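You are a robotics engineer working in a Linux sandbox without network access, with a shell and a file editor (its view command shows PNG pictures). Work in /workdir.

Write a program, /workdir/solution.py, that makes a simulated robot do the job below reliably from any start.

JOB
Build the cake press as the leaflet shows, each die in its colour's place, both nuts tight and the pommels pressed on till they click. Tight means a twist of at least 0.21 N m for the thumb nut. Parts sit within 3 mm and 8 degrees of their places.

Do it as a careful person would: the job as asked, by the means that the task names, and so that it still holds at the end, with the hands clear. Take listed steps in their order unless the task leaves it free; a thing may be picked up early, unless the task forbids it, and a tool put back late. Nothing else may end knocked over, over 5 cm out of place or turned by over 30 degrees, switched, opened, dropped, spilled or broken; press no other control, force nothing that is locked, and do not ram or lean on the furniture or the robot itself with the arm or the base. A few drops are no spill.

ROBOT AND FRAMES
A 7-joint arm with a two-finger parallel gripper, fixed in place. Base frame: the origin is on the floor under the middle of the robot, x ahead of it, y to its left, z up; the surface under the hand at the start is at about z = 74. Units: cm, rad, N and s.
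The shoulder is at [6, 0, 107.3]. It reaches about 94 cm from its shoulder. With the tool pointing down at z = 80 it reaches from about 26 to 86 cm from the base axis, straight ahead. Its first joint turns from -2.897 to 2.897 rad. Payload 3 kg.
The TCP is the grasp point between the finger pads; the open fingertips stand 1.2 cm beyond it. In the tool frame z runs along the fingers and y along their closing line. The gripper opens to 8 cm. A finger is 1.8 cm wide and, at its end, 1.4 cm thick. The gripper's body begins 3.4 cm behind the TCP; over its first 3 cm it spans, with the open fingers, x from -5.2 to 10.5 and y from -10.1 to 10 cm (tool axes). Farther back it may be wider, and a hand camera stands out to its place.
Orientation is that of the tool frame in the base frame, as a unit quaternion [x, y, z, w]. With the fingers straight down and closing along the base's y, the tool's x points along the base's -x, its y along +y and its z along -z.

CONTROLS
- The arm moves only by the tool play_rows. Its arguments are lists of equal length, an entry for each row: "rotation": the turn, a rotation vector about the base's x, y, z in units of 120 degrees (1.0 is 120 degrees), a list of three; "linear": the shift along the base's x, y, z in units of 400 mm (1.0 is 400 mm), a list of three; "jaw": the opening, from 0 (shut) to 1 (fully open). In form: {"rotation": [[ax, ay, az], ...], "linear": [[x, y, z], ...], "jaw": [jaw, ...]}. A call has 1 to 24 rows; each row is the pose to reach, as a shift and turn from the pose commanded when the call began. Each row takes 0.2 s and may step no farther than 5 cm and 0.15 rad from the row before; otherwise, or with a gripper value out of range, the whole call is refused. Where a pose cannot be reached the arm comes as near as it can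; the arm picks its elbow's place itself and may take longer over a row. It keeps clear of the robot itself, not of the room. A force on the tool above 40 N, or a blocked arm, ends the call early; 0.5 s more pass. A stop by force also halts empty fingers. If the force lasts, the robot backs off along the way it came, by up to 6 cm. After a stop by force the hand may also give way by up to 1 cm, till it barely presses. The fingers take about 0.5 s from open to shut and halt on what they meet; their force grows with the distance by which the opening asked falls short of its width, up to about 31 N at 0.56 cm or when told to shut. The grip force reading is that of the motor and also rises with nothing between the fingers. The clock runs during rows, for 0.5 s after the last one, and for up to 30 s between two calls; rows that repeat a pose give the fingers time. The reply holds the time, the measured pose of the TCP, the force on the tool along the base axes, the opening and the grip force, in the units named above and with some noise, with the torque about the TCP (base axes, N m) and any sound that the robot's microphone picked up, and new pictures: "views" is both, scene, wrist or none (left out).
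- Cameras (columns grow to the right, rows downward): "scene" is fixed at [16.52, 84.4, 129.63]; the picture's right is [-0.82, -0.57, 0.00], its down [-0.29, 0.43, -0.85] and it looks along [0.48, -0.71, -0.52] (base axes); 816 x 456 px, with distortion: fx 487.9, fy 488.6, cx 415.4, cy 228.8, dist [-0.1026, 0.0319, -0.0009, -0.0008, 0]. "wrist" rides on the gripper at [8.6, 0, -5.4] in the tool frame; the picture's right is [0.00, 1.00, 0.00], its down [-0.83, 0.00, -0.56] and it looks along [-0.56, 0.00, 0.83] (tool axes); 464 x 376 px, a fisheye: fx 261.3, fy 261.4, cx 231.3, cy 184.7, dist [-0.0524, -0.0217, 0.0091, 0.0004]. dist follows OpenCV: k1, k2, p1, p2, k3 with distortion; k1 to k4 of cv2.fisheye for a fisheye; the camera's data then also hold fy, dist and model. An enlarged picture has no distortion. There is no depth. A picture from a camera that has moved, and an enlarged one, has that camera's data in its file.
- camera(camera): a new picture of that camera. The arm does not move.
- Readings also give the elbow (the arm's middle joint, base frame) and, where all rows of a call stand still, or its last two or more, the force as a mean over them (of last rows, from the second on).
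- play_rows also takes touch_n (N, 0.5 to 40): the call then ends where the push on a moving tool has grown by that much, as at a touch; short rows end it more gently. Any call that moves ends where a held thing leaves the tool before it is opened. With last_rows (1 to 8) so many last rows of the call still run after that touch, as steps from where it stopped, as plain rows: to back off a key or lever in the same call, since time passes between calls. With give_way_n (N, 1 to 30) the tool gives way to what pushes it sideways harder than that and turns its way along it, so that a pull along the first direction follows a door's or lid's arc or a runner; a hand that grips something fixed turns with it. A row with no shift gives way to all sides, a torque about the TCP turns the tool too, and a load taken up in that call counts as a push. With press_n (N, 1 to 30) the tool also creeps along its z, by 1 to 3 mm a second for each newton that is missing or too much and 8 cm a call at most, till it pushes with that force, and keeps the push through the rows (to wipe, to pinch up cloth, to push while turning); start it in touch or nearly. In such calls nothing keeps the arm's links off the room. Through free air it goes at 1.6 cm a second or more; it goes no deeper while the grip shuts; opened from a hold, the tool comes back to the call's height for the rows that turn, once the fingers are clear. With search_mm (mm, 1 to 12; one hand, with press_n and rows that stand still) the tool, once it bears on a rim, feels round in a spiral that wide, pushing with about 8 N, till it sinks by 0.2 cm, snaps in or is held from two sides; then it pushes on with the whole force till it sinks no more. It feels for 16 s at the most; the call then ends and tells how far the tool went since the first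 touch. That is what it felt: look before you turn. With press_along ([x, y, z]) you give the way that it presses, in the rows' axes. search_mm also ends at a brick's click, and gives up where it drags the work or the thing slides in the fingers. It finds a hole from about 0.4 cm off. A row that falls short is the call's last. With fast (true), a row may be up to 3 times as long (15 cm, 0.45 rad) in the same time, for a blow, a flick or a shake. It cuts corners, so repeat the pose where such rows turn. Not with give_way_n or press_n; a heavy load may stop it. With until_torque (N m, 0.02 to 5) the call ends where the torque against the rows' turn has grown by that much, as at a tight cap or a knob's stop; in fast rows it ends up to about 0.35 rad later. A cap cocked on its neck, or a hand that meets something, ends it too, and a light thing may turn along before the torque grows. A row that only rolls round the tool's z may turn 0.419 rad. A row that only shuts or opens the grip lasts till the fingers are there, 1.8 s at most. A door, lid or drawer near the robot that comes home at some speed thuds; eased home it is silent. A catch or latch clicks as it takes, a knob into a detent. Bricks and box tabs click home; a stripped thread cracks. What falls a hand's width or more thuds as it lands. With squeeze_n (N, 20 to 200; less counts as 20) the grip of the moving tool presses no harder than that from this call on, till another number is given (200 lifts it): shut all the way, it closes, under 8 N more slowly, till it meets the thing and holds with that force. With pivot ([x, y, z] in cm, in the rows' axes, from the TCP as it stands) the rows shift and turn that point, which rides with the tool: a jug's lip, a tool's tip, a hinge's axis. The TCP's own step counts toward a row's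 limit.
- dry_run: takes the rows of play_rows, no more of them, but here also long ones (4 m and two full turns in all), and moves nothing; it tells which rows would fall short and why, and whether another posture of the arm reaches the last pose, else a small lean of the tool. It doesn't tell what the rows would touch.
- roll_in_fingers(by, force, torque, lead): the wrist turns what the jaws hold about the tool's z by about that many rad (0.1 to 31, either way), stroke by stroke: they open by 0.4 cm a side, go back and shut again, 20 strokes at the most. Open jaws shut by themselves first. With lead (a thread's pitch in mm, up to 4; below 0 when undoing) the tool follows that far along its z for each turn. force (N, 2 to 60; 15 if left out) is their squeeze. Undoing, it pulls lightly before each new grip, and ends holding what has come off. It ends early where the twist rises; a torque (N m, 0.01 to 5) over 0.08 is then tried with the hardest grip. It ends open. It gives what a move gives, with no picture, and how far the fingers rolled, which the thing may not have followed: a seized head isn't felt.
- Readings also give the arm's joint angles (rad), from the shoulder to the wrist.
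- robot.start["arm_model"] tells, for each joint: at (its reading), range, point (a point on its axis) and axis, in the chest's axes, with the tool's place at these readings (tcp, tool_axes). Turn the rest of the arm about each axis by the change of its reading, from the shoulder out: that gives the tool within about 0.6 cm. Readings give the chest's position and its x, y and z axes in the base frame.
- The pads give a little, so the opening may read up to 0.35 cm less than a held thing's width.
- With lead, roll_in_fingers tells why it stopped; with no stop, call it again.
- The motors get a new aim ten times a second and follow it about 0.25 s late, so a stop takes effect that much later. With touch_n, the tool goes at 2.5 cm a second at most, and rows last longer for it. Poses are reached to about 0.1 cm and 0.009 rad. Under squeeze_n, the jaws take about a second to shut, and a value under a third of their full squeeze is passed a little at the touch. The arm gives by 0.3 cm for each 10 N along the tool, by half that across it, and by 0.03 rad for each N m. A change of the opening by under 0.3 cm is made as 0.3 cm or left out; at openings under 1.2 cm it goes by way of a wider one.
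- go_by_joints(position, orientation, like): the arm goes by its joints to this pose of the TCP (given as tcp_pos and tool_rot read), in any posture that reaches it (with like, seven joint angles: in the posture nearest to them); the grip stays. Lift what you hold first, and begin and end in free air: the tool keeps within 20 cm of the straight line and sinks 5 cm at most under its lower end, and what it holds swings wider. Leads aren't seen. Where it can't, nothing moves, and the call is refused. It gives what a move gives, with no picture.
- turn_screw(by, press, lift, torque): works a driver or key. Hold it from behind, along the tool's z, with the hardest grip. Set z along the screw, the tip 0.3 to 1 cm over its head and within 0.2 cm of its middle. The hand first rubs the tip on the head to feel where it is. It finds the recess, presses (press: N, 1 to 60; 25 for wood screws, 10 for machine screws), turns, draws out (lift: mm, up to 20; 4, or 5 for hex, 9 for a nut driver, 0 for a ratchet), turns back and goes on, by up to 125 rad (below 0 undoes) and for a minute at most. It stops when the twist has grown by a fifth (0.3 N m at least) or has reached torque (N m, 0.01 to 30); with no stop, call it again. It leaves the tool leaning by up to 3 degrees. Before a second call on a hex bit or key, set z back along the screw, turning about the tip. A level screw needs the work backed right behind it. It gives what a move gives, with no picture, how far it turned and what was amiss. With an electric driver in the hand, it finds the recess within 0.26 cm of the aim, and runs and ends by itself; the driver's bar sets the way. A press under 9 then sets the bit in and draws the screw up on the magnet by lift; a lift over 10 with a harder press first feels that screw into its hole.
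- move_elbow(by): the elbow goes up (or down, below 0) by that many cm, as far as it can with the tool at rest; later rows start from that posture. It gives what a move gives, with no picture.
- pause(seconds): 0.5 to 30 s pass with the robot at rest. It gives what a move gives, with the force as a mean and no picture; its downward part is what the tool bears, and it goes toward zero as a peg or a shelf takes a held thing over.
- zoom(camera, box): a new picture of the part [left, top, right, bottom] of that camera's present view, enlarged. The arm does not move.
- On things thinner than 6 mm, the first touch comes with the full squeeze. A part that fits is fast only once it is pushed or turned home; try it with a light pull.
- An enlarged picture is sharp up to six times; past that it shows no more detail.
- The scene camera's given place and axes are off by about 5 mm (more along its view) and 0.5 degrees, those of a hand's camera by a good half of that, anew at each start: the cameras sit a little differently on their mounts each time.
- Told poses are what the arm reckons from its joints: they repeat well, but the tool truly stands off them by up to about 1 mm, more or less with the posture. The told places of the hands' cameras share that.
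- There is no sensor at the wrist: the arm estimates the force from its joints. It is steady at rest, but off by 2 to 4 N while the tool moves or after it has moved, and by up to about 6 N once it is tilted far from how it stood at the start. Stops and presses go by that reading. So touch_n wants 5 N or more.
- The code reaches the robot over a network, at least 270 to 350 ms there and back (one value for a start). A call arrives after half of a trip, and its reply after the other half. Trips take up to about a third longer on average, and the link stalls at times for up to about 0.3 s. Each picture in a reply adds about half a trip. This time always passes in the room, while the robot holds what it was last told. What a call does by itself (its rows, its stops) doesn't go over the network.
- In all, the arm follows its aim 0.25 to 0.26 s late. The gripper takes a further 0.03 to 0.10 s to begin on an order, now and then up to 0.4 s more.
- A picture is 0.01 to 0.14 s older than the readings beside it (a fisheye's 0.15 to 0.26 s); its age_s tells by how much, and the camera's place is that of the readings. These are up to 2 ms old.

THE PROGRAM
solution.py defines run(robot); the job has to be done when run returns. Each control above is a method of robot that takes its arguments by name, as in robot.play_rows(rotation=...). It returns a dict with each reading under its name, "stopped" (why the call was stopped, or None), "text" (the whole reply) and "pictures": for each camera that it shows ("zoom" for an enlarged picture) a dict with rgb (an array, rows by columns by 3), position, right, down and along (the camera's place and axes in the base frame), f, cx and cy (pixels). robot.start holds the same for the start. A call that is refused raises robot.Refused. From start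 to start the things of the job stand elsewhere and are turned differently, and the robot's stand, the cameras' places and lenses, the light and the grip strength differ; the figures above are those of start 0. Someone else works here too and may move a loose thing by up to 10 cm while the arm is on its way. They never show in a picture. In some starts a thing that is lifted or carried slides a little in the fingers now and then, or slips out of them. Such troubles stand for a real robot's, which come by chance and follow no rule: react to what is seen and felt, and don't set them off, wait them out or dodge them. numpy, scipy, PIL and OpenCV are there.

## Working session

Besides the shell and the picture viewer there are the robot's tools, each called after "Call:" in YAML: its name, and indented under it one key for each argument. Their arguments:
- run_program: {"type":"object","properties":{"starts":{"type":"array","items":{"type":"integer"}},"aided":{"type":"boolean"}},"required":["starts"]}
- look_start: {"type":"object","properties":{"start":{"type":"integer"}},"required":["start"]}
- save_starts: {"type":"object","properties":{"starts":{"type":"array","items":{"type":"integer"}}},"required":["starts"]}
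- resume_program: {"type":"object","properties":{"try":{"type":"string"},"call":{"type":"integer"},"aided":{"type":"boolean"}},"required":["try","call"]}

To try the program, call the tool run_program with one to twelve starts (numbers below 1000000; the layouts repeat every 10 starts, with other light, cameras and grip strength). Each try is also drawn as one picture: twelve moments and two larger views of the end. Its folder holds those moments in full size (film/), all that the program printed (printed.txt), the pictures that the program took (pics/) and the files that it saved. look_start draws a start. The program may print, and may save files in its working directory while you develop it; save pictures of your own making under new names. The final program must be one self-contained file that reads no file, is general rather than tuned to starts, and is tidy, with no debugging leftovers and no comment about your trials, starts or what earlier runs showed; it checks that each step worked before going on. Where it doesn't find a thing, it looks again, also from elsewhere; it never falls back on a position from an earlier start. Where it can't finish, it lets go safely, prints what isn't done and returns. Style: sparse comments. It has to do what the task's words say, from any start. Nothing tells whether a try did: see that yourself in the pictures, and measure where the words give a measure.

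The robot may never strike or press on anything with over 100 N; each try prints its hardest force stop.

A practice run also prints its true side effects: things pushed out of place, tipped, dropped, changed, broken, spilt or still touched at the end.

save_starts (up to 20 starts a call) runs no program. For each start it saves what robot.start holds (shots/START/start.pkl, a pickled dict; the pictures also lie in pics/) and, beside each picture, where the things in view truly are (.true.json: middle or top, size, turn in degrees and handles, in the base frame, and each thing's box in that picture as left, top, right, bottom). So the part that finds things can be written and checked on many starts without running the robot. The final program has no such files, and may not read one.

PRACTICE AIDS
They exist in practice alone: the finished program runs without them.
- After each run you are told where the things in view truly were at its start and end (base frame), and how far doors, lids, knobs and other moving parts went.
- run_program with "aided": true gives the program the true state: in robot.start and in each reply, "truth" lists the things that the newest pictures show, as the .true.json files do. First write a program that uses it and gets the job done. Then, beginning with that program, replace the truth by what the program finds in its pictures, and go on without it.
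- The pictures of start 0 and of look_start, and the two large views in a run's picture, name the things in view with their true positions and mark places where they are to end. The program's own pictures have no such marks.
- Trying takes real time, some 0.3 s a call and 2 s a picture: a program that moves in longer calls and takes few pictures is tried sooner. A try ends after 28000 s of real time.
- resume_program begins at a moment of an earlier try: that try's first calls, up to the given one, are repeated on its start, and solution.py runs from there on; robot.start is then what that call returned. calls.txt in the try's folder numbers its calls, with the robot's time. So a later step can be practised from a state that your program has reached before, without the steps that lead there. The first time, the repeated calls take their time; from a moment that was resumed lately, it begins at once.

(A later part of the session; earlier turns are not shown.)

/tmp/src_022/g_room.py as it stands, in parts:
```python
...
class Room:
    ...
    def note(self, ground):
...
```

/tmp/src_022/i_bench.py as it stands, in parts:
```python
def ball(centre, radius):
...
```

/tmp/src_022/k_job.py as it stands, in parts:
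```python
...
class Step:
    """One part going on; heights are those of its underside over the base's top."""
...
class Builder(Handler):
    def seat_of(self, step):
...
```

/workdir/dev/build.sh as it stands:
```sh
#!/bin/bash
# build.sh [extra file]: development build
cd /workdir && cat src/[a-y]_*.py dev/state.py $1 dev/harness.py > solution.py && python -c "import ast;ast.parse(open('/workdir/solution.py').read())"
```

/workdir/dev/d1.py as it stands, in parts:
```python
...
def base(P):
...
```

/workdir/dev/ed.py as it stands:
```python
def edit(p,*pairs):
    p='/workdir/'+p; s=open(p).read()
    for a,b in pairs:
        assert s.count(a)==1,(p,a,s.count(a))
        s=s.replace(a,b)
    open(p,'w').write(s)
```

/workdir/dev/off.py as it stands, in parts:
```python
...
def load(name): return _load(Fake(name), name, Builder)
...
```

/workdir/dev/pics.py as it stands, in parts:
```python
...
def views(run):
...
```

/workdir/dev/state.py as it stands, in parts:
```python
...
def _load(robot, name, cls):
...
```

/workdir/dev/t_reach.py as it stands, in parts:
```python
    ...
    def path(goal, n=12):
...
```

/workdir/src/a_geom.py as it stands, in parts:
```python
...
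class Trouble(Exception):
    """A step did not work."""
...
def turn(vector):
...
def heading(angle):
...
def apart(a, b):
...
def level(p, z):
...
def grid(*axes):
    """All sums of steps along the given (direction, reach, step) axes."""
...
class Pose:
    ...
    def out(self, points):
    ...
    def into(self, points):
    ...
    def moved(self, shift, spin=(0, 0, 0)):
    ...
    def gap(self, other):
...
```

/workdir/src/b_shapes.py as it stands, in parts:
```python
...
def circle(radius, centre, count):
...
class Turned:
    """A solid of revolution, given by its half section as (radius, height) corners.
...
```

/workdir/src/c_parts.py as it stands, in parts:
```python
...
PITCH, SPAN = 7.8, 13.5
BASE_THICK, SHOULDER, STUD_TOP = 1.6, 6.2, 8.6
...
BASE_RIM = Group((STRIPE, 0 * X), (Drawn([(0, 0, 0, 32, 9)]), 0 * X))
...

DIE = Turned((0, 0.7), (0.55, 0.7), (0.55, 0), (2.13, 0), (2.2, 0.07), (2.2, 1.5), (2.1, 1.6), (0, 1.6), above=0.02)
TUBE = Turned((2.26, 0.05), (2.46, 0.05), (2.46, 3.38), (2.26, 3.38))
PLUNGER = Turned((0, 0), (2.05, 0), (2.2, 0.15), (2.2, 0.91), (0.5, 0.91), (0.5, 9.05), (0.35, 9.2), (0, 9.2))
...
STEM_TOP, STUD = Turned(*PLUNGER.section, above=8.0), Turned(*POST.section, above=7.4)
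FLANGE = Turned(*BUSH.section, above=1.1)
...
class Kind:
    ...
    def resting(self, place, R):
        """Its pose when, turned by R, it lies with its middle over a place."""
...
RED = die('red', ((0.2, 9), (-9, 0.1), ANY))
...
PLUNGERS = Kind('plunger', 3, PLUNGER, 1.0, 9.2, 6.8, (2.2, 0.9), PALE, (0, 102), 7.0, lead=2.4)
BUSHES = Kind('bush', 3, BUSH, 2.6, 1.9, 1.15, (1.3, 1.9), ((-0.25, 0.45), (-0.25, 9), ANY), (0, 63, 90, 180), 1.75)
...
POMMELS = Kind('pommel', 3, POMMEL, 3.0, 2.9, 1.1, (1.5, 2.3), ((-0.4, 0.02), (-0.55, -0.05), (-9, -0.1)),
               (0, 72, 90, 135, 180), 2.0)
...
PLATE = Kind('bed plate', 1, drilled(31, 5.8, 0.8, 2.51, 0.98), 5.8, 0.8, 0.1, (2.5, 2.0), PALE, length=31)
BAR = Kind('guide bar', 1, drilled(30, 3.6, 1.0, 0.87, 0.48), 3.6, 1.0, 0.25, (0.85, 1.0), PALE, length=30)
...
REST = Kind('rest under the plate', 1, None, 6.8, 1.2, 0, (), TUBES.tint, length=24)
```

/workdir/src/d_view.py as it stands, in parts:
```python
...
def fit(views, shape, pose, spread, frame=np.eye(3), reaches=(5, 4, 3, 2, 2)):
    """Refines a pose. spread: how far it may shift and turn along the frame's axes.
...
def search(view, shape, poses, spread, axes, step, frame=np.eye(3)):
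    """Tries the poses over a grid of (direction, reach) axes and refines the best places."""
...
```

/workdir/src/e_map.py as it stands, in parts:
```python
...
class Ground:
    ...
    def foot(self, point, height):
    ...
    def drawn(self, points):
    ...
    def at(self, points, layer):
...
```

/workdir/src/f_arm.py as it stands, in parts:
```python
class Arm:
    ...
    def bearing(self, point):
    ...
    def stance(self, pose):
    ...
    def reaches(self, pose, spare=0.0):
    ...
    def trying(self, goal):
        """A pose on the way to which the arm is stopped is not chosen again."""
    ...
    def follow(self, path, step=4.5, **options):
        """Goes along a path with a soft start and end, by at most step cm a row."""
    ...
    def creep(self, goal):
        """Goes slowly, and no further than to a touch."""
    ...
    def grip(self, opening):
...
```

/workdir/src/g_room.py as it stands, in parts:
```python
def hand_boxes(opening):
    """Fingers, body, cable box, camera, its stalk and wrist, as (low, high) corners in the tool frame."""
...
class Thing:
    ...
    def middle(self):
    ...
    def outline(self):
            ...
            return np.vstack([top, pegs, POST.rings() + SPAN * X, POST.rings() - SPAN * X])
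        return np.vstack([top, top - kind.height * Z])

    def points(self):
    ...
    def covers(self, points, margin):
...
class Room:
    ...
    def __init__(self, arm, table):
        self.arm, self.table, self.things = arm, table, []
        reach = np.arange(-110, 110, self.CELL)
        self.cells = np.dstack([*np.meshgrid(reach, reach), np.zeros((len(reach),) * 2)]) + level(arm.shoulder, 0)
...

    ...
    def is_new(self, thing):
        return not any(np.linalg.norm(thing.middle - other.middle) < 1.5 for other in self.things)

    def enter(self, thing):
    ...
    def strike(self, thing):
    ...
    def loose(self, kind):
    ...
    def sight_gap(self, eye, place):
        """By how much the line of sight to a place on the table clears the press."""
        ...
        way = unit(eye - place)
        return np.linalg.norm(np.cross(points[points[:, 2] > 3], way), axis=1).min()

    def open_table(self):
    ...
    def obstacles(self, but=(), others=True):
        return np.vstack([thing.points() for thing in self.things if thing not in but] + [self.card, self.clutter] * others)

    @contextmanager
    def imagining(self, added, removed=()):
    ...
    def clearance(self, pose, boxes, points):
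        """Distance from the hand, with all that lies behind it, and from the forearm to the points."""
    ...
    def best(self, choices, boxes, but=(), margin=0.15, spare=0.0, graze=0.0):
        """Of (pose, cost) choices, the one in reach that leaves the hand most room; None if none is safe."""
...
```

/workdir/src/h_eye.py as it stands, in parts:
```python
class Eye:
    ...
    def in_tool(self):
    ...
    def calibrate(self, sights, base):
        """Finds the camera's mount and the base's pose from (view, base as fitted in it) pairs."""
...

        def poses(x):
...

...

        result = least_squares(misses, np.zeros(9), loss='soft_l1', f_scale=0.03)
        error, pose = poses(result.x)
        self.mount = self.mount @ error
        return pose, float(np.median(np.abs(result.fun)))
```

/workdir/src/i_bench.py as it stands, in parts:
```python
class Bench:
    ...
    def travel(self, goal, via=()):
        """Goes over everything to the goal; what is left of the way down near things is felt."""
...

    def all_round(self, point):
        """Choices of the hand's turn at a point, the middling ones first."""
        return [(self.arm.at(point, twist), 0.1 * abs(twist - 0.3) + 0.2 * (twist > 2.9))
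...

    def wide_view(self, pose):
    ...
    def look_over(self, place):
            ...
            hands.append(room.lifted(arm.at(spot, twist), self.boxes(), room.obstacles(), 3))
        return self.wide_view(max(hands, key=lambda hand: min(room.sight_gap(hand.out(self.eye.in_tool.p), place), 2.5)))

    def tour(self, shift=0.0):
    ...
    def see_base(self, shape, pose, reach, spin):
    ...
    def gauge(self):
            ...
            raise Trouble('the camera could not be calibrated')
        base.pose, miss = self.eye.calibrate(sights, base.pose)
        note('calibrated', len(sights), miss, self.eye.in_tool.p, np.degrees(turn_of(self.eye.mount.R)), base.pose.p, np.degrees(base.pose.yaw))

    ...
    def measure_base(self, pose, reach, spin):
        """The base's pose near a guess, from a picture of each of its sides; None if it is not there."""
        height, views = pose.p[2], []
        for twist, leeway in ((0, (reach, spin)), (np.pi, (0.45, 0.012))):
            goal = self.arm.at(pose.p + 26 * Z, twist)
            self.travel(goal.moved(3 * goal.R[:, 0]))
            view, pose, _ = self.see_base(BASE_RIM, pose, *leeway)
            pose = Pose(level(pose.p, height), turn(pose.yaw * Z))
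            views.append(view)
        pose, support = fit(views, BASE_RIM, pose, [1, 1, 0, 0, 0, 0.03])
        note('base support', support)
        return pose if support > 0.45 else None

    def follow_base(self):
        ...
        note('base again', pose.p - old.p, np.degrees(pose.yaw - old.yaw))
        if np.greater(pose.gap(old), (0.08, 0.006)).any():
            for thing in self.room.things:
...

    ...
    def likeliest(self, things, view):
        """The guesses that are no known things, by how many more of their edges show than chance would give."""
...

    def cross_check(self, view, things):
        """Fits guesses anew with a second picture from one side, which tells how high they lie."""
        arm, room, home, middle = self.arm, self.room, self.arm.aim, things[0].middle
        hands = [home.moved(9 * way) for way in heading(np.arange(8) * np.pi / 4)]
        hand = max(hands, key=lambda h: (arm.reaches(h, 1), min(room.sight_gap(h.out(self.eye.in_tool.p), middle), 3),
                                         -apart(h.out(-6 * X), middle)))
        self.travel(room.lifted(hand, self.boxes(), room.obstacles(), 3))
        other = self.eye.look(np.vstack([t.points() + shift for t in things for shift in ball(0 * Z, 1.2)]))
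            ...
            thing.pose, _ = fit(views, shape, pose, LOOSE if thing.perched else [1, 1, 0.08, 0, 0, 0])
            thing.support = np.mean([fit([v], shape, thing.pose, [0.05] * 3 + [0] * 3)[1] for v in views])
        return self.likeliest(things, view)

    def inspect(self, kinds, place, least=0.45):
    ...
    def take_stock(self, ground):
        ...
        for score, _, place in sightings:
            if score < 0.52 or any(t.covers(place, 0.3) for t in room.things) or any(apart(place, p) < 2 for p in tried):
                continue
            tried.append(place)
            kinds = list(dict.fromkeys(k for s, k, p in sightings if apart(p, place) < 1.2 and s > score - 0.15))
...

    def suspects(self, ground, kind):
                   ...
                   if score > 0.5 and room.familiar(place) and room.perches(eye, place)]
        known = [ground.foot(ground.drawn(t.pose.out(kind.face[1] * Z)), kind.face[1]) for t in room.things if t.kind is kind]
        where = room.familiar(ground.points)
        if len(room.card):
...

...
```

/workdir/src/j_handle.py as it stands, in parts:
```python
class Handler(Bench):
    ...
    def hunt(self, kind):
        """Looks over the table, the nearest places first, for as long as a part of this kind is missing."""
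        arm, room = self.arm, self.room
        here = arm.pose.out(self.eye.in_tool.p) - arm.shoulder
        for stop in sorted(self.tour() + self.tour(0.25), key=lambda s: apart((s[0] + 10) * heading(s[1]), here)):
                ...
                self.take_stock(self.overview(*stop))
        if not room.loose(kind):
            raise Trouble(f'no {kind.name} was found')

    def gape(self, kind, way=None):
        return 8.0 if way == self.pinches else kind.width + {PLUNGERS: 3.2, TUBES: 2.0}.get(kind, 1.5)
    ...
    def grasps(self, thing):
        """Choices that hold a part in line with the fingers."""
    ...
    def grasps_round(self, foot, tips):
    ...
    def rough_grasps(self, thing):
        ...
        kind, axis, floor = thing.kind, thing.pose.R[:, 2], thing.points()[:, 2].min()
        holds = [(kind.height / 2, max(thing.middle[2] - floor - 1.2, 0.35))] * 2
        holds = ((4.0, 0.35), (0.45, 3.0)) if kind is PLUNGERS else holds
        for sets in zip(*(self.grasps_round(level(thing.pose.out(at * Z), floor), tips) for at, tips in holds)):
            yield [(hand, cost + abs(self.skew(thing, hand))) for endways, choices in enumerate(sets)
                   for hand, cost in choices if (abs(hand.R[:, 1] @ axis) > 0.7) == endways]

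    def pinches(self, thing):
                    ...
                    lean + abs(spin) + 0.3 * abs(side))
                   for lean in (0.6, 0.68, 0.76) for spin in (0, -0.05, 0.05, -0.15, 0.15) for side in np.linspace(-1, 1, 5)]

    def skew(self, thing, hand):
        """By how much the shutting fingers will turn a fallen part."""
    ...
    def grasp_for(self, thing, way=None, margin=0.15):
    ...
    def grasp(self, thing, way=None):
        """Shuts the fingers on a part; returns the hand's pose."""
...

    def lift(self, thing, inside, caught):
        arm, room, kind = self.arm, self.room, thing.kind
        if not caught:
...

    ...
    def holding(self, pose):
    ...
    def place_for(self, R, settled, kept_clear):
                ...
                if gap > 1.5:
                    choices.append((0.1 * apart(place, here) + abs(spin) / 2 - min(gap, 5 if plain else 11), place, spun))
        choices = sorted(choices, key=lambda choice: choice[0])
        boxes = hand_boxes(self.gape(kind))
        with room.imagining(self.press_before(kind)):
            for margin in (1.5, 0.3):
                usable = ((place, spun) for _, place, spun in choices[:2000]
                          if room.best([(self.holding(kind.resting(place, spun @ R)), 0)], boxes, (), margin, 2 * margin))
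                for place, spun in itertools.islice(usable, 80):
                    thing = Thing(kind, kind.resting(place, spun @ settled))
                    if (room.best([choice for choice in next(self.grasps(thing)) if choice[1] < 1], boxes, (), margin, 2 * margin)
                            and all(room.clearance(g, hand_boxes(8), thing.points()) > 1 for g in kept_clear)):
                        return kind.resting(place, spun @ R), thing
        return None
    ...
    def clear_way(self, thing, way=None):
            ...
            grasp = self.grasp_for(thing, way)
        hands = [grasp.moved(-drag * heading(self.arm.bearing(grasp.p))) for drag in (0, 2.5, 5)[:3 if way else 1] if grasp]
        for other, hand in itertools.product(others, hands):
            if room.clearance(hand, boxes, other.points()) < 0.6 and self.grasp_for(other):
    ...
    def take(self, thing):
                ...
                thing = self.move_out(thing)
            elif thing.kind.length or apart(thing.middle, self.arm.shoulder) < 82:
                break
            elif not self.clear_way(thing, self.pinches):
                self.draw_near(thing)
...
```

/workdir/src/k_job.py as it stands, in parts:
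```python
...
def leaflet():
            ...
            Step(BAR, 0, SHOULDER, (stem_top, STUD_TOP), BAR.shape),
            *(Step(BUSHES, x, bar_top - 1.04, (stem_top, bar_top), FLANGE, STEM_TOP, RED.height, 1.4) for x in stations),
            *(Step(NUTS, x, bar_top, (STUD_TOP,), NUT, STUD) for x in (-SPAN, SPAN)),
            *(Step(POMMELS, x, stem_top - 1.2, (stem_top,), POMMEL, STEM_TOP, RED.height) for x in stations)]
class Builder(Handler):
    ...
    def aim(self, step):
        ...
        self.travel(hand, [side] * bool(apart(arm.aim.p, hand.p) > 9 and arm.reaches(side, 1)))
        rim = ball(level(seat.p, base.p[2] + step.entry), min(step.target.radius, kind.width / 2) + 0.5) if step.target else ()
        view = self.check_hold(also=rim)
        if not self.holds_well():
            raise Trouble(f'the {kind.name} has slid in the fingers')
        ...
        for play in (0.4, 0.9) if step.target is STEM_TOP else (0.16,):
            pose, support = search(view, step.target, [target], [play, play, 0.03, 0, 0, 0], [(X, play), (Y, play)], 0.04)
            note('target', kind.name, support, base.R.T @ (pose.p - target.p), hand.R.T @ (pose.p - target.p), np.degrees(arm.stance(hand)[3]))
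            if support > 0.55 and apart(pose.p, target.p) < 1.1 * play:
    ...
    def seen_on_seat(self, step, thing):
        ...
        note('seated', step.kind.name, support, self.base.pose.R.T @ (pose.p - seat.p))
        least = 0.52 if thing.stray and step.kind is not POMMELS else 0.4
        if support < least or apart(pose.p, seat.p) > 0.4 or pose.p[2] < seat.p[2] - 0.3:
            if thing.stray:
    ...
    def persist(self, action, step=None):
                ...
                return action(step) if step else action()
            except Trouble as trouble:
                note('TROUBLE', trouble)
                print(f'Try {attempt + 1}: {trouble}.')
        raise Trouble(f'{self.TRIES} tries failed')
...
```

View /tmp/m0.png

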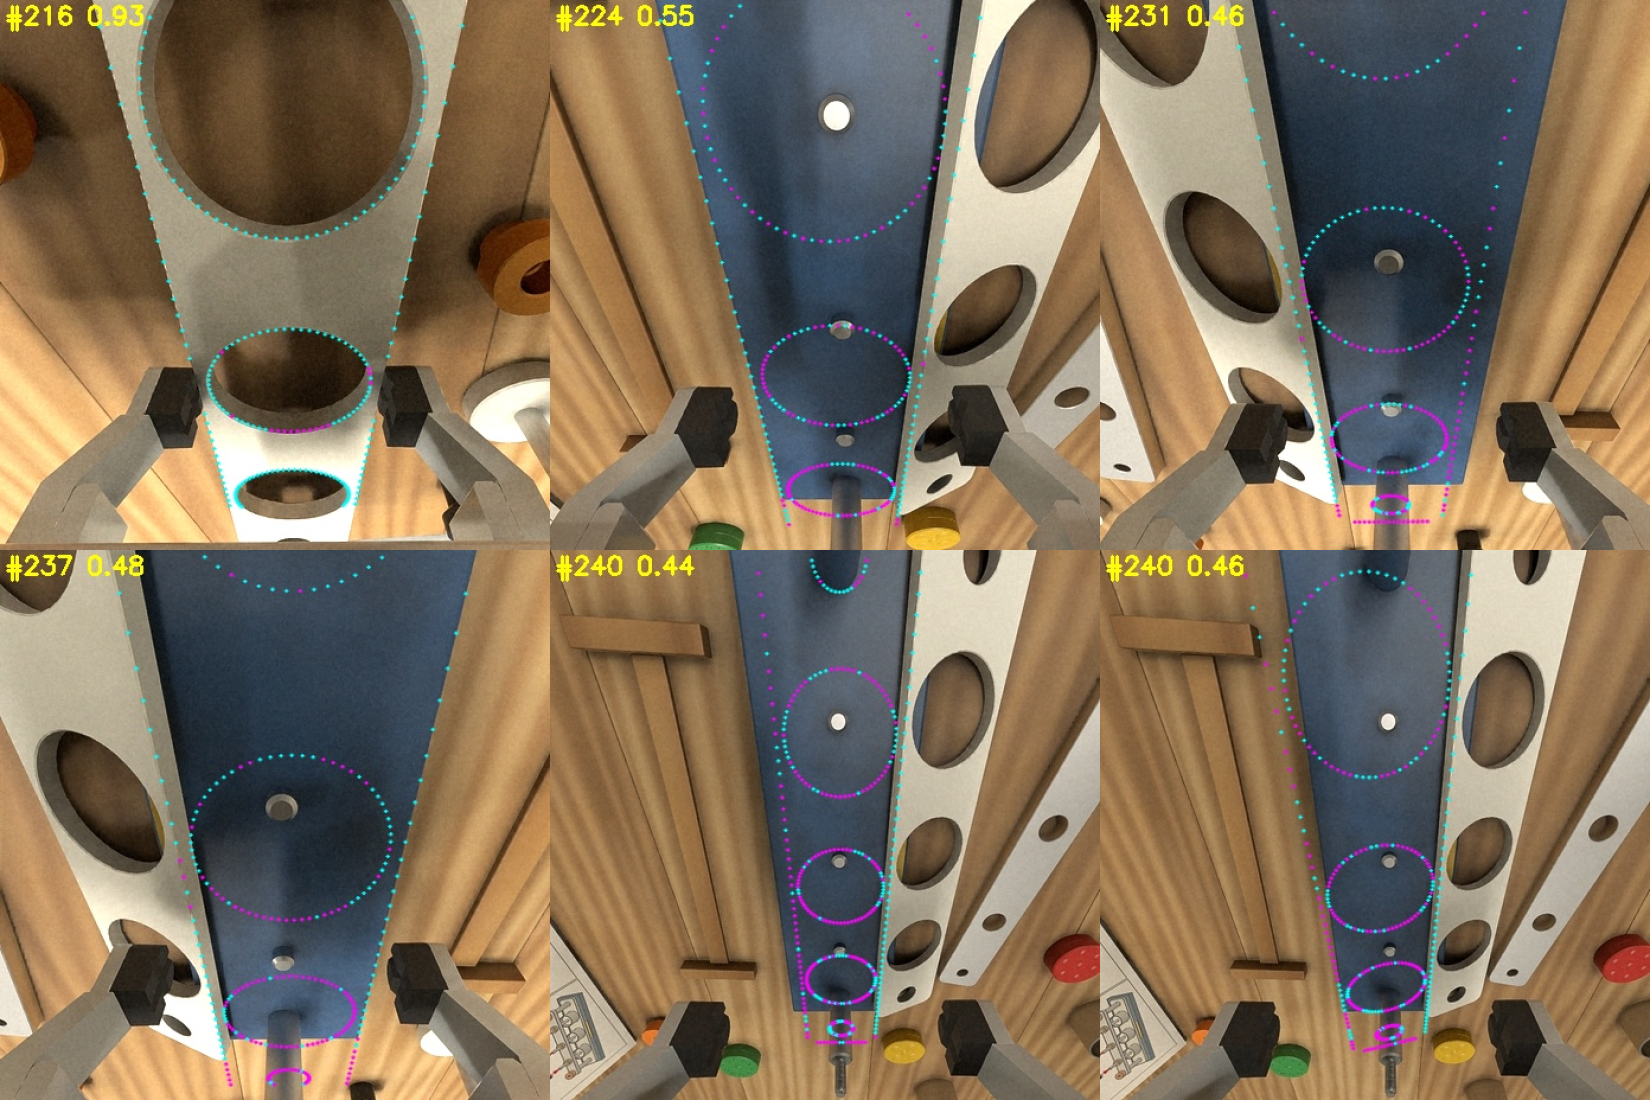

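```bash
cd /workdir; cat dev/t_x.py; cat dev/off.py; cat dev/t_stress.py | head -30; sed -n 195,225p runs/033_start36/calls.txt | cut -c1-150; cp -r src /tmp/src_033
```

```text
def run(robot):
    b = _load(robot, '/workdir/runs/011_start0/state01.pkl', Builder); arm = b.arm
    arm.grip(0)
    p = b.base.pose.out([-18.5, 0, 0.2])
    goal = b.room.best(b.all_round(p), hand_boxes(0))
    note(goal, np.degrees(arm.stance(goal)[3]))
    b.travel(goal)
    s = arm.follow([goal.moved(5 * b.base.pose.R[:, 0])], 0.15, touch_n=30)
    note(s, b.base.pose.into(arm.pose.p), arm.reading['wrist_force'])
    arm.go(arm.aim.moved(-1 * b.base.pose.R[:, 0]), arm.aim.moved(15 * Z), step=1)
# offline: load a state without a robot
import sys; sys.path.insert(0,'/workdir/dev')
from common import *
exec(open('/workdir/dev/state.py').read())
def note(*a): print(*a)
class Fake:
    def __init__(s, name):
        d=pickle.load(open(name,'rb'))
        s.start=dict(tcp_pos=d['aim'][0], tool_rot=Rotation.from_matrix(d['aim'][1]).as_quat(), opening=d['jaw'])
def load(name): return _load(Fake(name), name, Builder)
import common
np.set_printoptions(precision=2, suppress=True, legacy='1.25')
common.note = note

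# ---- development only: emulated drops ----
_RNG = [None]; _PLAN = {}; _INJ = [None]
def _plan(robot):
    rng = _RNG[0] = np.random.default_rng(int(np.asarray(robot.start['pictures']['scene']['rgb']).sum()))
    for i in rng.choice(np.arange(0, 19), 4, replace=False): _PLAN[int(i)] = ("move", float(rng.uniform(0.15, 0.92)))
    _PLAN[int(rng.choice([1, 2, 3, 4, 5, 6, 7, 8, 9]))] = ('tip', 0)
    note('PLAN', sorted(_PLAN.items()))
_play = Arm.play
def play(self, poses, **o):
    if _INJ[0] is None or len(poses) < 5: return _play(self, poses, **o)
    (frac, width), _INJ[0] = _INJ[0], None
    k = max(int(frac * len(poses)), 1); first = max(k - 20, 0)
    if first: _play(self, poses[:first])
    rows, aim = poses[first:k + 2], self.aim
    note('INJECT at', rows[min(k - first, len(rows) - 1)].p)
    self.reading = self.robot.play_rows(linear=[((r.p - aim.p) / 40).tolist() for r in rows], rotation=[(turn_of(r.R @ aim.R.T) / np.radians(120)).tolist() for r in rows],
        jaw=[0 if i < k - first else min((width + 0.9) / 8, 1) for i in range(len(rows))])
    self.aim = self.pose
    return _play(self, [self.aim] * 4)
Arm.play = play
_aim = Builder.aim
def aim(self, step):
    what = _PLAN.pop(19 - len(self.steps), None); arm = self.arm
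    if what and what[0] == 'move': _INJ[0] = (what[1], step.kind.width)
    if what and what[0] == 'tip':
        p = arm.aim.p; away = [level(arm.shoulder + r * heading(arm.bearing(p) + a), self.room.table) for r in (52, 60, 68) for a in np.arange(-1, 1, .1)]
        free = self.room.open_table(); spot = max(away, key=lambda q: min(free(q[None]), 12) - 0.02 * apart(q, p))
        self.travel(arm.at(spot + 18 * Z, np.pi / 2)); R = turn(np.radians(68 if step.kind is not PLUNGERS else 45) * arm.aim.R[:, 1]) @ arm.aim.R
        arm.go(Pose(arm.aim.p, R))
195 372.0 s play_rows
196 374.5 s play_rows
197 374.8 s zoom
198 378.6 s play_rows
199 380.5 s play_rows
200 382.6 s play_rows
201 388.4 s play_rows
202 389.5 s play_rows
203 390.6 s move_elbow
204 391.0 s zoom
205 391.8 s zoom
206 395.3 s play_rows
207 396.7 s play_rows
208 397.1 s zoom
209 399.1 s play_rows
210 403.8 s play_rows
211 404.2 s zoom
212 405.5 s play_rows
213 407.2 s play_rows
214 409.0 s play_rows
215 410.7 s play_rows
216 411.1 s zoom
217 416.3 s play_rows
218 418.3 s play_rows
219 418.7 s camera
220 420.9 s play_rows
221 426.6 s play_rows
222 427.9 s play_rows
223 431.1 s play_rows
224 431.5 s zoom
225 437.5 s play_rows
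```

```bash
cd /workdir; cat > /tmp/e1.py <<'EOF'
import sys; sys.path.insert(0,'/workdir/dev')
from ed import edit
edit('src/c_parts.py',
("""DIE = Turned((0, 0.7), (0.55, 0.7), (0.55, 0), (2.13, 0), (2.2, 0.07), (2.2, 1.5), (2.1, 1.6), (0, 1.6), above=0.02)
""","""DIE = Turned((0, 0.7), (0.55, 0.7), (0.55, 0.15), (0.7, 0), (2.13, 0), (2.2, 0.07), (2.2, 1.5), (2.1, 1.6), (0, 1.6),
             above=0.02)
"""))
edit('src/g_room.py',
("""        self.arm, self.table, self.things = arm, table, []
""","""        self.arm, self.table, self.things, self.phantoms = arm, table, [], []
"""),
("""        return not any(np.linalg.norm(thing.middle - other.middle) < 1.5 for other in self.things)
""","""        return not any(np.linalg.norm(thing.middle - other.middle) < 1.5 for other in self.things + self.phantoms)
"""),
("""way), axis=1).min()
""","""way), axis=1).min(initial=20)
"""),
("""        return np.vstack([thing.points() for thing in self.things if thing not in but] + [self.card, self.clutter] * others)
""","""        known = [thing.points() for thing in self.things if thing not in but]
        return np.vstack(known + [self.card, self.clutter] * others)
"""))
edit('src/h_eye.py',
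("""        result = least_squares(misses, np.zeros(9), loss='soft_l1', f_scale=0.03)
        error, pose = poses(result.x)
        self.mount = self.mount @ error
        return pose, float(np.median(np.abs(result.fun)))
""","""        error, pose = poses(least_squares(misses, np.zeros(9), loss='soft_l1', f_scale=0.03).x)
        self.mount = self.mount @ error
        return pose
"""))
edit('src/i_bench.py',
("""        base.pose, miss = self.eye.calibrate(sights, base.pose)
        note('calibrated', len(sights), miss, ""","""        base.pose = self.eye.calibrate(sights, base.pose)
        note('calibrated', len(sights), """),
("""    def all_round(self, point):
""","""    def sight_gap(self, hand, place, enough):
        return min(self.room.sight_gap(hand.out(self.eye.in_tool.p), place), enough)

    def all_round(self, point):
"""),
("""        return self.wide_view(max(hands, key=lambda hand: min(room.sight_gap(hand.out(self.eye.in_tool.p), place), 2.5)))
""","""        return self.wide_view(max(hands, key=lambda hand: self.sight_gap(hand, place, 2.5)))
"""),
("""        hand = max(hands, key=lambda h: (arm.reaches(h, 1), min(room.sight_gap(h.out(self.eye.in_tool.p), middle), 3),
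                                         -apart(h.out(-6 * X), middle)))
""","""        hand = max(hands, key=lambda h: (arm.reaches(h, 1), self.sight_gap(h, middle, 3),
                                         -apart(h.out(-6 * X), middle)))
"""),
("""        height, views = pose.p[2], []
        for twist, leeway in ((0, (reach, spin)), (np.pi, (0.45, 0.012))):
            goal = self.arm.at(pose.p + 26 * Z, twist)
            self.travel(goal.moved(3 * goal.R[:, 0]))
            view, pose, _ = self.see_base(BASE_RIM, pose, *leeway)
            pose = Pose(level(pose.p, height), turn(pose.yaw * Z))
            views.append(view)
        pose, support = fit(views, BASE_RIM, pose, [1, 1, 0, 0, 0, 0.03])
        note('base support', support)
        return pose if support > 0.45 else None
""","""        views, guesses = [], [pose]
        for twist in (0, np.pi):
            goal = self.arm.at(pose.p + 26 * Z, twist)
            self.travel(goal.moved(3 * goal.R[:, 0]))
            view, found, _ = self.see_base(BASE_RIM, pose, reach, spin)
            views.append(view)
            guesses.append(Pose(level(found.p, pose.p[2]), turn(found.yaw * Z)))
        pose, support = max((fit(views, BASE_RIM, guess, [1, 1, 0, 0, 0, 0.03]) for guess in guesses),
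                            key=lambda found: found[1])
        note('base support', support)
        return pose if support > 0.55 else None
"""),
("""pose.gap(old), (0.08, 0.006))""","""pose.gap(old), (0.12, 0.006))"""),
("""    def cross_check(self, view, things):
""","""    def sunk(self, thing):
        \"\"\"Whether a part would have to be in the table or in the base to lie so.\"\"\"
        points = thing.points()
        return (points[:, 2] < self.room.table + BASE_THICK * self.base.covers(points, -0.4) - 0.5).any()

    def cross_check(self, view, things):
"""),
("""for v in views])
        return self.likeliest(things, view)
""","""for v in views])
        return self.likeliest([thing for thing in things if not self.sunk(thing)], view)
"""),
("""            if score < 0.52 or any(t.covers(place, 0.3) for t in room.things) or any(apart(place, p) < 2 for p in tried):
                continue
""","""            known = any(t.covers(place, 0.3) for t in room.things) or any(apart(place, p) < 2 for p in tried)
            if score < 0.52 or known:
                continue
"""),
("""        known = [ground.foot(ground.drawn(t.pose.out(kind.face[1] * Z)), kind.face[1]) for t in room.things if t.kind is kind]
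""","""        known = [ground.foot(ground.drawn(thing.pose.out(kind.face[1] * Z)), kind.face[1])
                 for thing in room.things if thing.kind is kind]
"""))
edit('src/j_handle.py',
("""        if not room.loose(kind):
            raise Trouble(f'no {kind.name} was found')
""","""        if not room.loose(kind):
            room.phantoms.clear()
            raise Trouble(f'no {kind.name} was found')
"""),
("""        holds = [(kind.height / 2, max(thing.middle[2] - floor - 1.2, 0.35))] * 2
        holds = ((4.0, 0.35), (0.45, 3.0)) if kind is PLUNGERS else holds
        for sets in zip(*(self.grasps_round(level(thing.pose.out(at * Z), floor), tips) for at, tips in holds)):
            yield [(hand, cost + abs(self.skew(thing, hand))) for endways, choices in enumerate(sets)
                   for hand, cost in choices if (abs(hand.R[:, 1] @ axis) > 0.7) == endways]
""","""        holds = ((0.45, 0.85), (4.0, -1.1), (7.0, -1.1)) if kind is PLUNGERS else [(kind.height / 2, -1.2)] * 2
        tips = [thing.pose.out(along * Z) + rise * Z for along, rise in holds]
        for sets in zip(*(self.grasps_round(level(tip, floor), max(tip[2] - floor, 0.35)) for tip in tips)):
            yield [(hand, cost + abs(self.skew(thing, hand))) for i, choices in enumerate(sets)
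                   for hand, cost in choices if (abs(hand.R[:, 1] @ axis) > 0.7) == (i == 0)]
"""),
("""                   for lean in (0.6, 0.68, 0.76) for spin in (0, -0.05, 0.05, -0.15, 0.15) for side in np.linspace(-1, 1, 5)]
""","""                   for lean in (0.6, 0.68, 0.76) for spin in (0, -0.05, 0.05, -0.15, 0.15)
                   for side in np.linspace(-1, 1, 5)]
"""),
("""    def lift(self, thing, inside, caught):
""","""    def push_for(self, thing):
        \"\"\"A pose of the shut hand beside a part, and the way from there that pushes the part clear of other things.\"\"\"
        room, points, pushes = self.room, thing.points(), []
        others, solid = cKDTree(room.obstacles([thing])), cKDTree(room.obstacles((), False))
        for way in heading(np.arange(12) * np.pi / 6):
            before, after = (np.minimum(others.query(points + step * way)[0], 5).mean() for step in (0, 2))
            for point in points[::1 + len(points) // 40] if after > before - 0.05 else ():
                tip = level(point - 2 * way, max(point[2] - 0.6, room.table + 0.25))
                if solid.query(tip + 0.6 * Z)[0] > 1.1:
                    pushes.append((0.05 * np.linalg.norm(np.cross(point - thing.middle, way)) - after, tip, way))
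        for _, tip, way in sorted(pushes, key=lambda push: push[0])[:80]:
            passed = [Thing(other.kind, other.pose.moved(-step * way)) for other in room.things for step in (2, 4.5)
                      if other is not thing and other.covers(tip, 15)]
            with room.imagining(passed):
                for choices in itertools.islice(self.grasps_round(level(tip, room.table), tip[2] - room.table), 4):
                    hand = room.best(choices, hand_boxes(0))
                    if hand and self.arm.reaches(hand.moved(4.5 * way)):
                        return hand, way
        return None, None

    def shove(self, thing):
        \"\"\"Pushes a part out from where the hand cannot take it. What was seen on other things and stays is no part.\"\"\"
        arm, room, (hand, way) = self.arm, self.room, self.push_for(thing)
        note('shove', thing.kind.name, thing.middle, hand, way)
        if thing.perched:
            room.phantoms.append(Thing(thing.kind, thing.pose))
        if not hand:
            room.things = [other for other in room.things if other is not thing or not thing.perched]
            raise Trouble(f'the hand cannot get at the {thing.kind.name}')
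        arm.grip(0)
        thing.stray = not thing.kind.length
        with arm.trying(hand):
            self.travel(hand @ Pose(-3 * Z))
            arm.creep(hand)
        arm.follow([hand.moved(4.5 * way)], 0.3, touch_n=12)
        note('shoved', arm.pose.p - hand.p, arm.reading['stopped'])
        thing.pose = thing.pose.moved(max((arm.pose.p - hand.p) @ way - 1, 0) * way)
        arm.creep(arm.aim.moved(-0.4 * way) @ Pose(-3 * Z))

    def lift(self, thing, inside, caught):
"""),
("""                    choices.append((0.1 * apart(place, here) + abs(spin) / 2 - min(gap, 5 if plain else 11), place, spun))
        choices = sorted(choices, key=lambda choice: choice[0])
        boxes = hand_boxes(self.gape(kind))
        with room.imagining(self.press_before(kind)):
            for margin in (1.5, 0.3):
                usable = ((place, spun) for _, place, spun in choices[:2000]
                          if room.best([(self.holding(kind.resting(place, spun @ R)), 0)], boxes, (), margin, 2 * margin))
                for place, spun in itertools.islice(usable, 80):
                    thing = Thing(kind, kind.resting(place, spun @ settled))
                    if (room.best([choice for choice in next(self.grasps(thing)) if choice[1] < 1], boxes, (), margin, 2 * margin)
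                            and all(room.clearance(g, hand_boxes(8), thing.points()) > 1 for g in kept_clear)):
""","""                    cost = 0.1 * apart(place, here) + abs(spin) / 2 - min(gap, 5 if plain else 11)
                    choices.append((cost, place, spun))
        choices = sorted(choices, key=lambda choice: choice[0])
        with room.imagining(self.press_before(kind)):
            for margin in (1.5, 0.3):
                limits = hand_boxes(self.gape(kind)), (), margin, 2 * margin
                usable = ((place, spun) for _, place, spun in choices[:2000]
                          if room.best([(self.holding(kind.resting(place, spun @ R)), 0)], *limits))
                for place, spun in itertools.islice(usable, 80):
                    thing = Thing(kind, kind.resting(place, spun @ settled))
                    if (room.best([choice for choice in next(self.grasps(thing)) if choice[1] < 1], *limits)
                            and all(room.clearance(g, hand_boxes(8), thing.points()) > 1 for g in kept_clear)):
"""),
("""        arm, room = self.arm, self.room
        found = next(filter(""","""        arm = self.arm
        found = next(filter("""),
("""        hands = [grasp.moved(-drag * heading(self.arm.bearing(grasp.p))) for drag in (0, 2.5, 5)[:3 if way else 1] if grasp]
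""","""        drags = (0, 2.5, 5) if way else (0,)
        hands = [grasp.moved(-drag * heading(self.arm.bearing(grasp.p))) for drag in drags if grasp]
"""),
("""            elif thing.kind.length or apart(thing.middle, self.arm.shoulder) < 82:
                break
""","""            elif thing.kind.length or apart(thing.middle, self.arm.shoulder) < 82:
                self.shove(thing)
"""))
edit('src/k_job.py',
("""            *(Step(BUSHES, x, bar_top - 1.04, (stem_top, bar_top), FLANGE, STEM_TOP, RED.height, 1.4) for x in stations),
""","""            *(Step(BUSHES, x, bar_top - 1.04, (stem_top, bar_top), FLANGE, STEM_TOP, RED.height, tap=1.4)
              for x in stations),
"""),
("""        rim = ball(level(seat.p, base.p[2] + step.entry), min(step.target.radius, kind.width / 2) + 0.5) if step.target else ()
        view = self.check_hold(also=rim)
""","""        mouth = level(seat.p, base.p[2] + step.entry)
        view = self.check_hold(also=ball(mouth, min(step.target.radius, kind.width / 2) + 0.5) if step.target else ())
"""),
("""            pose, support = search(view, step.target, [target], [play, play, 0.03, 0, 0, 0], [(X, play), (Y, play)], 0.04)
""","""            spread, axes = [play, play, 0.03, 0, 0, 0], [(X, play), (Y, play)]
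            pose, support = search(view, step.target, [target], spread, axes, 0.04)
"""),
("""        least = 0.52 if thing.stray and step.kind is not POMMELS else 0.4
""","""        least = {PLATE: 0.75, BAR: 0.58, POMMELS: 0.4}.get(step.kind, 0.52) if thing.stray else 0.4
"""),
("""            except Trouble as trouble:
                note('TROUBLE', trouble)
""","""            except (Trouble, ValueError, cv2.error) as trouble:  # the last two: a picture with nothing to fit in it
                note('TROUBLE', trouble, *([] if isinstance(trouble, Trouble) else ['BUG', __import__('traceback').format_exc()]))
"""))
EOF
python /tmp/e1.py && python dev/final.py; cat dev/common.py
```

```text
unused run
unused __matmul__
unused local press_before {'kind'}
1887 lines
import sys, glob, pickle, json
src=''.join(open(f).read() for f in sorted(glob.glob('/workdir/src/[a-y]_*.py')))
exec(compile(src,'src','exec'))
from mont import montage
def told(s): return Pose(np.array(s['position'],float),Rotation.from_matrix(np.array([s['right'],s['down'],s['along']]).T).as_matrix())
def overlay(v,shape,pose,k=1):
    im=np.clip(v.rgb*min(2.0,110/v.rgb.mean()),0,255).astype(np.uint8)
    im=cv2.resize(im,None,fx=k,fy=k,interpolation=cv2.INTER_CUBIC)
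    P,N=v.edges(shape,pose)
    if len(P):
        o,w=v.offsets(P,N,2); ok=(abs(o)<max(1.1*v.pixel(P),.015))&(w>.2)
        for u,g in zip(v.project(P),ok): cv2.circle(im,tuple(np.round(((u+.5)*k-.5)*16).astype(int)),16,(0,255,255) if g else (255,0,255),-1,cv2.LINE_AA,4)
    return im
```

```bash
cd /workdir; python - <<'EOF'
import sys; sys.path.insert(0,'/workdir/dev')
from ed import edit
edit('src/j_handle.py',
("""        if not hand:
            room.things = [other for other in room.things if other is not thing or not thing.perched]
""","""        if not hand:
            room.things = [other for other in room.things if other is not thing or not thing.perched]
            arm.shunned.clear()
"""))
EOF
cat > /tmp/t1.py <<'EOF'
import sys,time; sys.path.insert(0,'/workdir/dev')
from off import *
b=load('/workdir/runs/033_start38/state09.pkl'); r=b.room
print('base',b.base.pose.p,np.degrees(b.base.pose.yaw))
r.things=[t for t in r.things if t.fitted or t.kind is not PLUNGERS]
for h in np.radians([150,180,210,240]):
    R=turn(h*Z)@turn(np.radians(132.6)*Y); mid=np.array([59.2,1.0,77.26])
    t=Thing(PLUNGERS,Pose(mid-4.6*R[:,2],R),stray=True,perched=True); r.things.append(t)
    t0=time.time(); g=b.grasp_for(t); rg=b.grasp_for(t,b.rough_grasps); t1=time.time(); hand,way=b.push_for(t)
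    print(np.degrees(h),'foot',b.base.pose.into(t.pose.p),'end',b.base.pose.into(t.pose.out(9.2*Z)),g is not None, rg and (t.pose.into(rg.p),np.degrees(b.arm.stance(rg)[3:])), hand and (t.pose.into(hand.p), way@b.base.pose.R), round(t1-t0,1), round(time.time()-t1,1))
    r.things.remove(t)
b=load('/workdir/runs/033_start36/state00.pkl'); r=b.room
r.things=[t for t in r.things if t.kind is not PLATE]
mid=np.array([36.7,-44.1,75.5]); loc=b.base.pose.into(mid); print(loc)
R=b.base.pose.R@turn(-np.sign(loc[1])*np.radians(23)*X)
t=Thing(PLATE,Pose(mid-0.4*R[:,2],R),perched=True); r.things.append(t)
for k in range(5):
    t0=time.time(); g=b.grasp_for(t); hand,way=b.push_for(t)
    print(b.base.pose.into(t.pose.p), g is not None, hand and (t.pose.into(hand.p), way@b.base.pose.R), round(time.time()-t0,1))
    t.pose=Pose(level(b.base.pose.out([0,np.sign(loc[1])*(7.5+0.6*k),0]),r.table),b.base.pose.R)
EOF
python /tmp/t1.py
```

```text
base [62.7  12.23 75.59] -89.21372922468667
150.0 foot [12.91 -0.74  4.78] end [ 9.45 -6.56 -1.44] False None (array([ 1.17, -3.04, -1.48]), array([-0.01, -1.  ,  0.  ])) 5.7 1.5
180.0 foot [11.23 -0.26  4.78] end [11.13 -7.04 -1.44] False (array([-1.51,  0.  , -0.94]), array([90.,  0., -0.])) (array([ 0.91, -0.  , -1.88]), array([-0.01, -1.  ,  0.  ])) 0.2 2.2
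210.00000000000003 foot [ 9.53 -0.7   4.78] end [12.83 -6.61 -1.44] False (array([-1.51,  0.  , -0.94]), array([-60.,   0.,  -0.])) (array([ 1.17,  3.04, -1.48]), array([-0.01, -1.  ,  0.  ])) 0.2 1.4
239.99999999999997 foot [ 8.27 -1.92  4.78] end [14.09 -5.38 -1.44] False (array([-1.51, -0.  , -0.94]), array([-50.,   0.,  -0.])) (array([ 0.03,  3.89, -0.03]), array([-0.01, -1.  ,  0.  ])) 0.2 0.7
[ 0.23 -5.74 -0.12]
[ 0.23 -5.58 -0.49] False (array([3.62, 4.91, 0.6 ]), array([-0.26, -0.97,  0.  ])) 0.2
[-0.  -7.5 -1.6] False (array([-17.43,  -0.52,   1.45]), array([0.97, 0.26, 0.  ])) 1.6
[-0.  -8.1 -1.6] False (array([-17.43,  -0.52,   1.45]), array([0.97, 0.26, 0.  ])) 1.6
[ 0.  -8.7 -1.6] False (array([17.43, -1.48,  1.45]), array([-0.97,  0.26,  0.  ])) 1.5
[ 0.  -9.3 -1.6] False (array([17.43, -1.48,  1.45]), array([-0.97,  0.26,  0.  ])) 1.6
```

```bash
cd /workdir; python - <<'EOF'
import sys; sys.path.insert(0,'/workdir/dev')
from ed import edit
edit('src/g_room.py',
("""        return np.vstack([top, top - kind.height * Z])
""","""        if kind is PLATE:
            holes = grid((X, PITCH, PITCH)) + kind.height * Z
            top = np.vstack([top[cKDTree(holes).query(top)[0] > 2.5], *(circle(2.5, hole, 16)[0] for hole in holes)])
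        return np.vstack([top, top - kind.height * Z])
"""))
EOF
python /tmp/t1.py | tail -6
cat > dev/t_x.py <<'EOF'

def run(robot):
    import os
    run_, state, n = _CASE
    b = _load(robot, f'/workdir/runs/{run_}/state{state:02d}.pkl', Builder); arm = b.arm; step = b.steps[0]
    gone = min(b.room.loose(step.kind), key=lambda t: (not t.stray, not b.grasp_for(t), apart(t.middle, b.base.pose.p)))
    b.room.strike(gone); arm.jaw = arm.opening
    if step.kind is PLATE: b.room.things.append(Thing(REST, gone.pose.moved(-REST.height * Z)))
    b.room.things.append(Thing(step.kind, b.seat_of(step), fitted=True, stray=True))
    try:
        for _ in range(n):
            b.persist(b.fit_part, b.steps[0]); b.steps.pop(0); note('DONE')
    except Trouble as t: print('gave up', t)
    finally: b.withdraw()
EOF
echo "_CASE = ('033_start36', 0, 1)" | cat - dev/t_x.py > /tmp/case.py; dev/build.sh /tmp/case.py
```

```text
[ 0.23 -5.74 -0.12]
[ 0.23 -5.58 -0.49] False (array([17.43, -0.21,  0.46]), array([-0.97, -0.26,  0.  ])) 7.4
[-0.  -7.5 -1.6] False (array([ 1.17, -0.45,  1.45]), array([ 0.97, -0.26,  0.  ])) 0.3
[-0.  -8.1 -1.6] False (array([ 1.17, -0.45,  1.45]), array([ 0.97, -0.26,  0.  ])) 0.3
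[ 0.  -8.7 -1.6] False (array([ 0.52, -0.03,  1.45]), array([0.97, 0.26, 0.  ])) 0.4
[ 0.  -9.3 -1.6] False (array([ 0.52, -0.03,  1.45]), array([0.97, 0.26, 0.  ])) 0.3
```

Call:
resume_program:
  try: "033_start36"
  call: 220

```text
start 36: the program ran to its end; ended at 895 s after 185 calls; force stops 0; side effects: none; picture: runs/034_start36/film.png
truly, at the start (base frame, cm): press base middle [40.9, -48.0, 79.1], turned -135.0 degrees; bed plate middle [48.2, -55.2, 75.6], turned -138.0 degrees; guide bar middle [33.0, -39.4, 74.5], turned -133.0 degrees; yellow pattern die middle [52.3, -26.9, 74.8], turned -169.0 degrees; forming tube middle [81.5, -43.7, 75.7], turned 123.0 degrees; plunger middle [27.3, -71.2, 78.6], turned -147.0 degrees; guide bush middle [16.2, -67.3, 74.9], turned -177.0 degrees; red pattern die middle [33.7, -26.5, 74.8], turned -122.0 degrees; forming tube middle [56.2, -15.4, 75.7], turned -168.0 degrees; plunger middle [16.4, -77.1, 78.6], turned -128.0 degrees; guide bush middle [12.8, -34.8, 74.9], turned -151.0 degrees; green pattern die middle [67.3, -38.0, 74.8], turned 83.0 degrees; forming tube middle [35.5, -16.1, 75.7], turned 150.0 degrees; plunger middle [22.6, -64.2, 78.6], turned -167.0 degrees; guide bush middle [11.1, -54.2, 74.9], turned 155.0 degrees; black pommel middle [30.8, -84.4, 75.4], turned 32.0 degrees
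truly, at the end (base frame, cm): press base middle [40.9, -48.0, 79.1], turned -135.0 degrees; bed plate middle [40.9, -48.1, 76.0], turned 45.0 degrees; guide bar middle [49.9, -5.9, 74.5], turned -113.0 degrees; yellow pattern die middle [52.3, -26.9, 74.8], turned -169.0 degrees; forming tube middle [81.5, -43.7, 75.7], turned 123.0 degrees; plunger middle [36.4, -68.2, 78.6], turned -139.0 degrees; guide bush middle [16.2, -67.3, 74.9], turned -177.0 degrees; red pattern die middle [33.7, -26.5, 74.8], turned -122.0 degrees; forming tube middle [56.2, -15.4, 75.7], turned -168.0 degrees; plunger middle [11.9, -74.1, 78.6], turned -130.0 degrees; guide bush middle [12.8, -34.8, 74.9], turned -151.0 degrees; green pattern die middle [67.3, -38.0, 74.8], turned 83.0 degrees; forming tube middle [35.5, -16.1, 75.7], turned 150.0 degrees; plunger middle [9.1, -46.2, 78.6], turned -178.0 degrees; guide bush middle [11.1, -54.2, 74.9], turned 155.0 degrees; black pommel middle [26.1, -71.8, 75.4], turned 36.0 degrees
Try 1: the bed plate was not seen on its seat.
Try 2: the hand met something on its way.
Try 3: the hand met something on its way.
Try 4: the hand met something on its way.
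```

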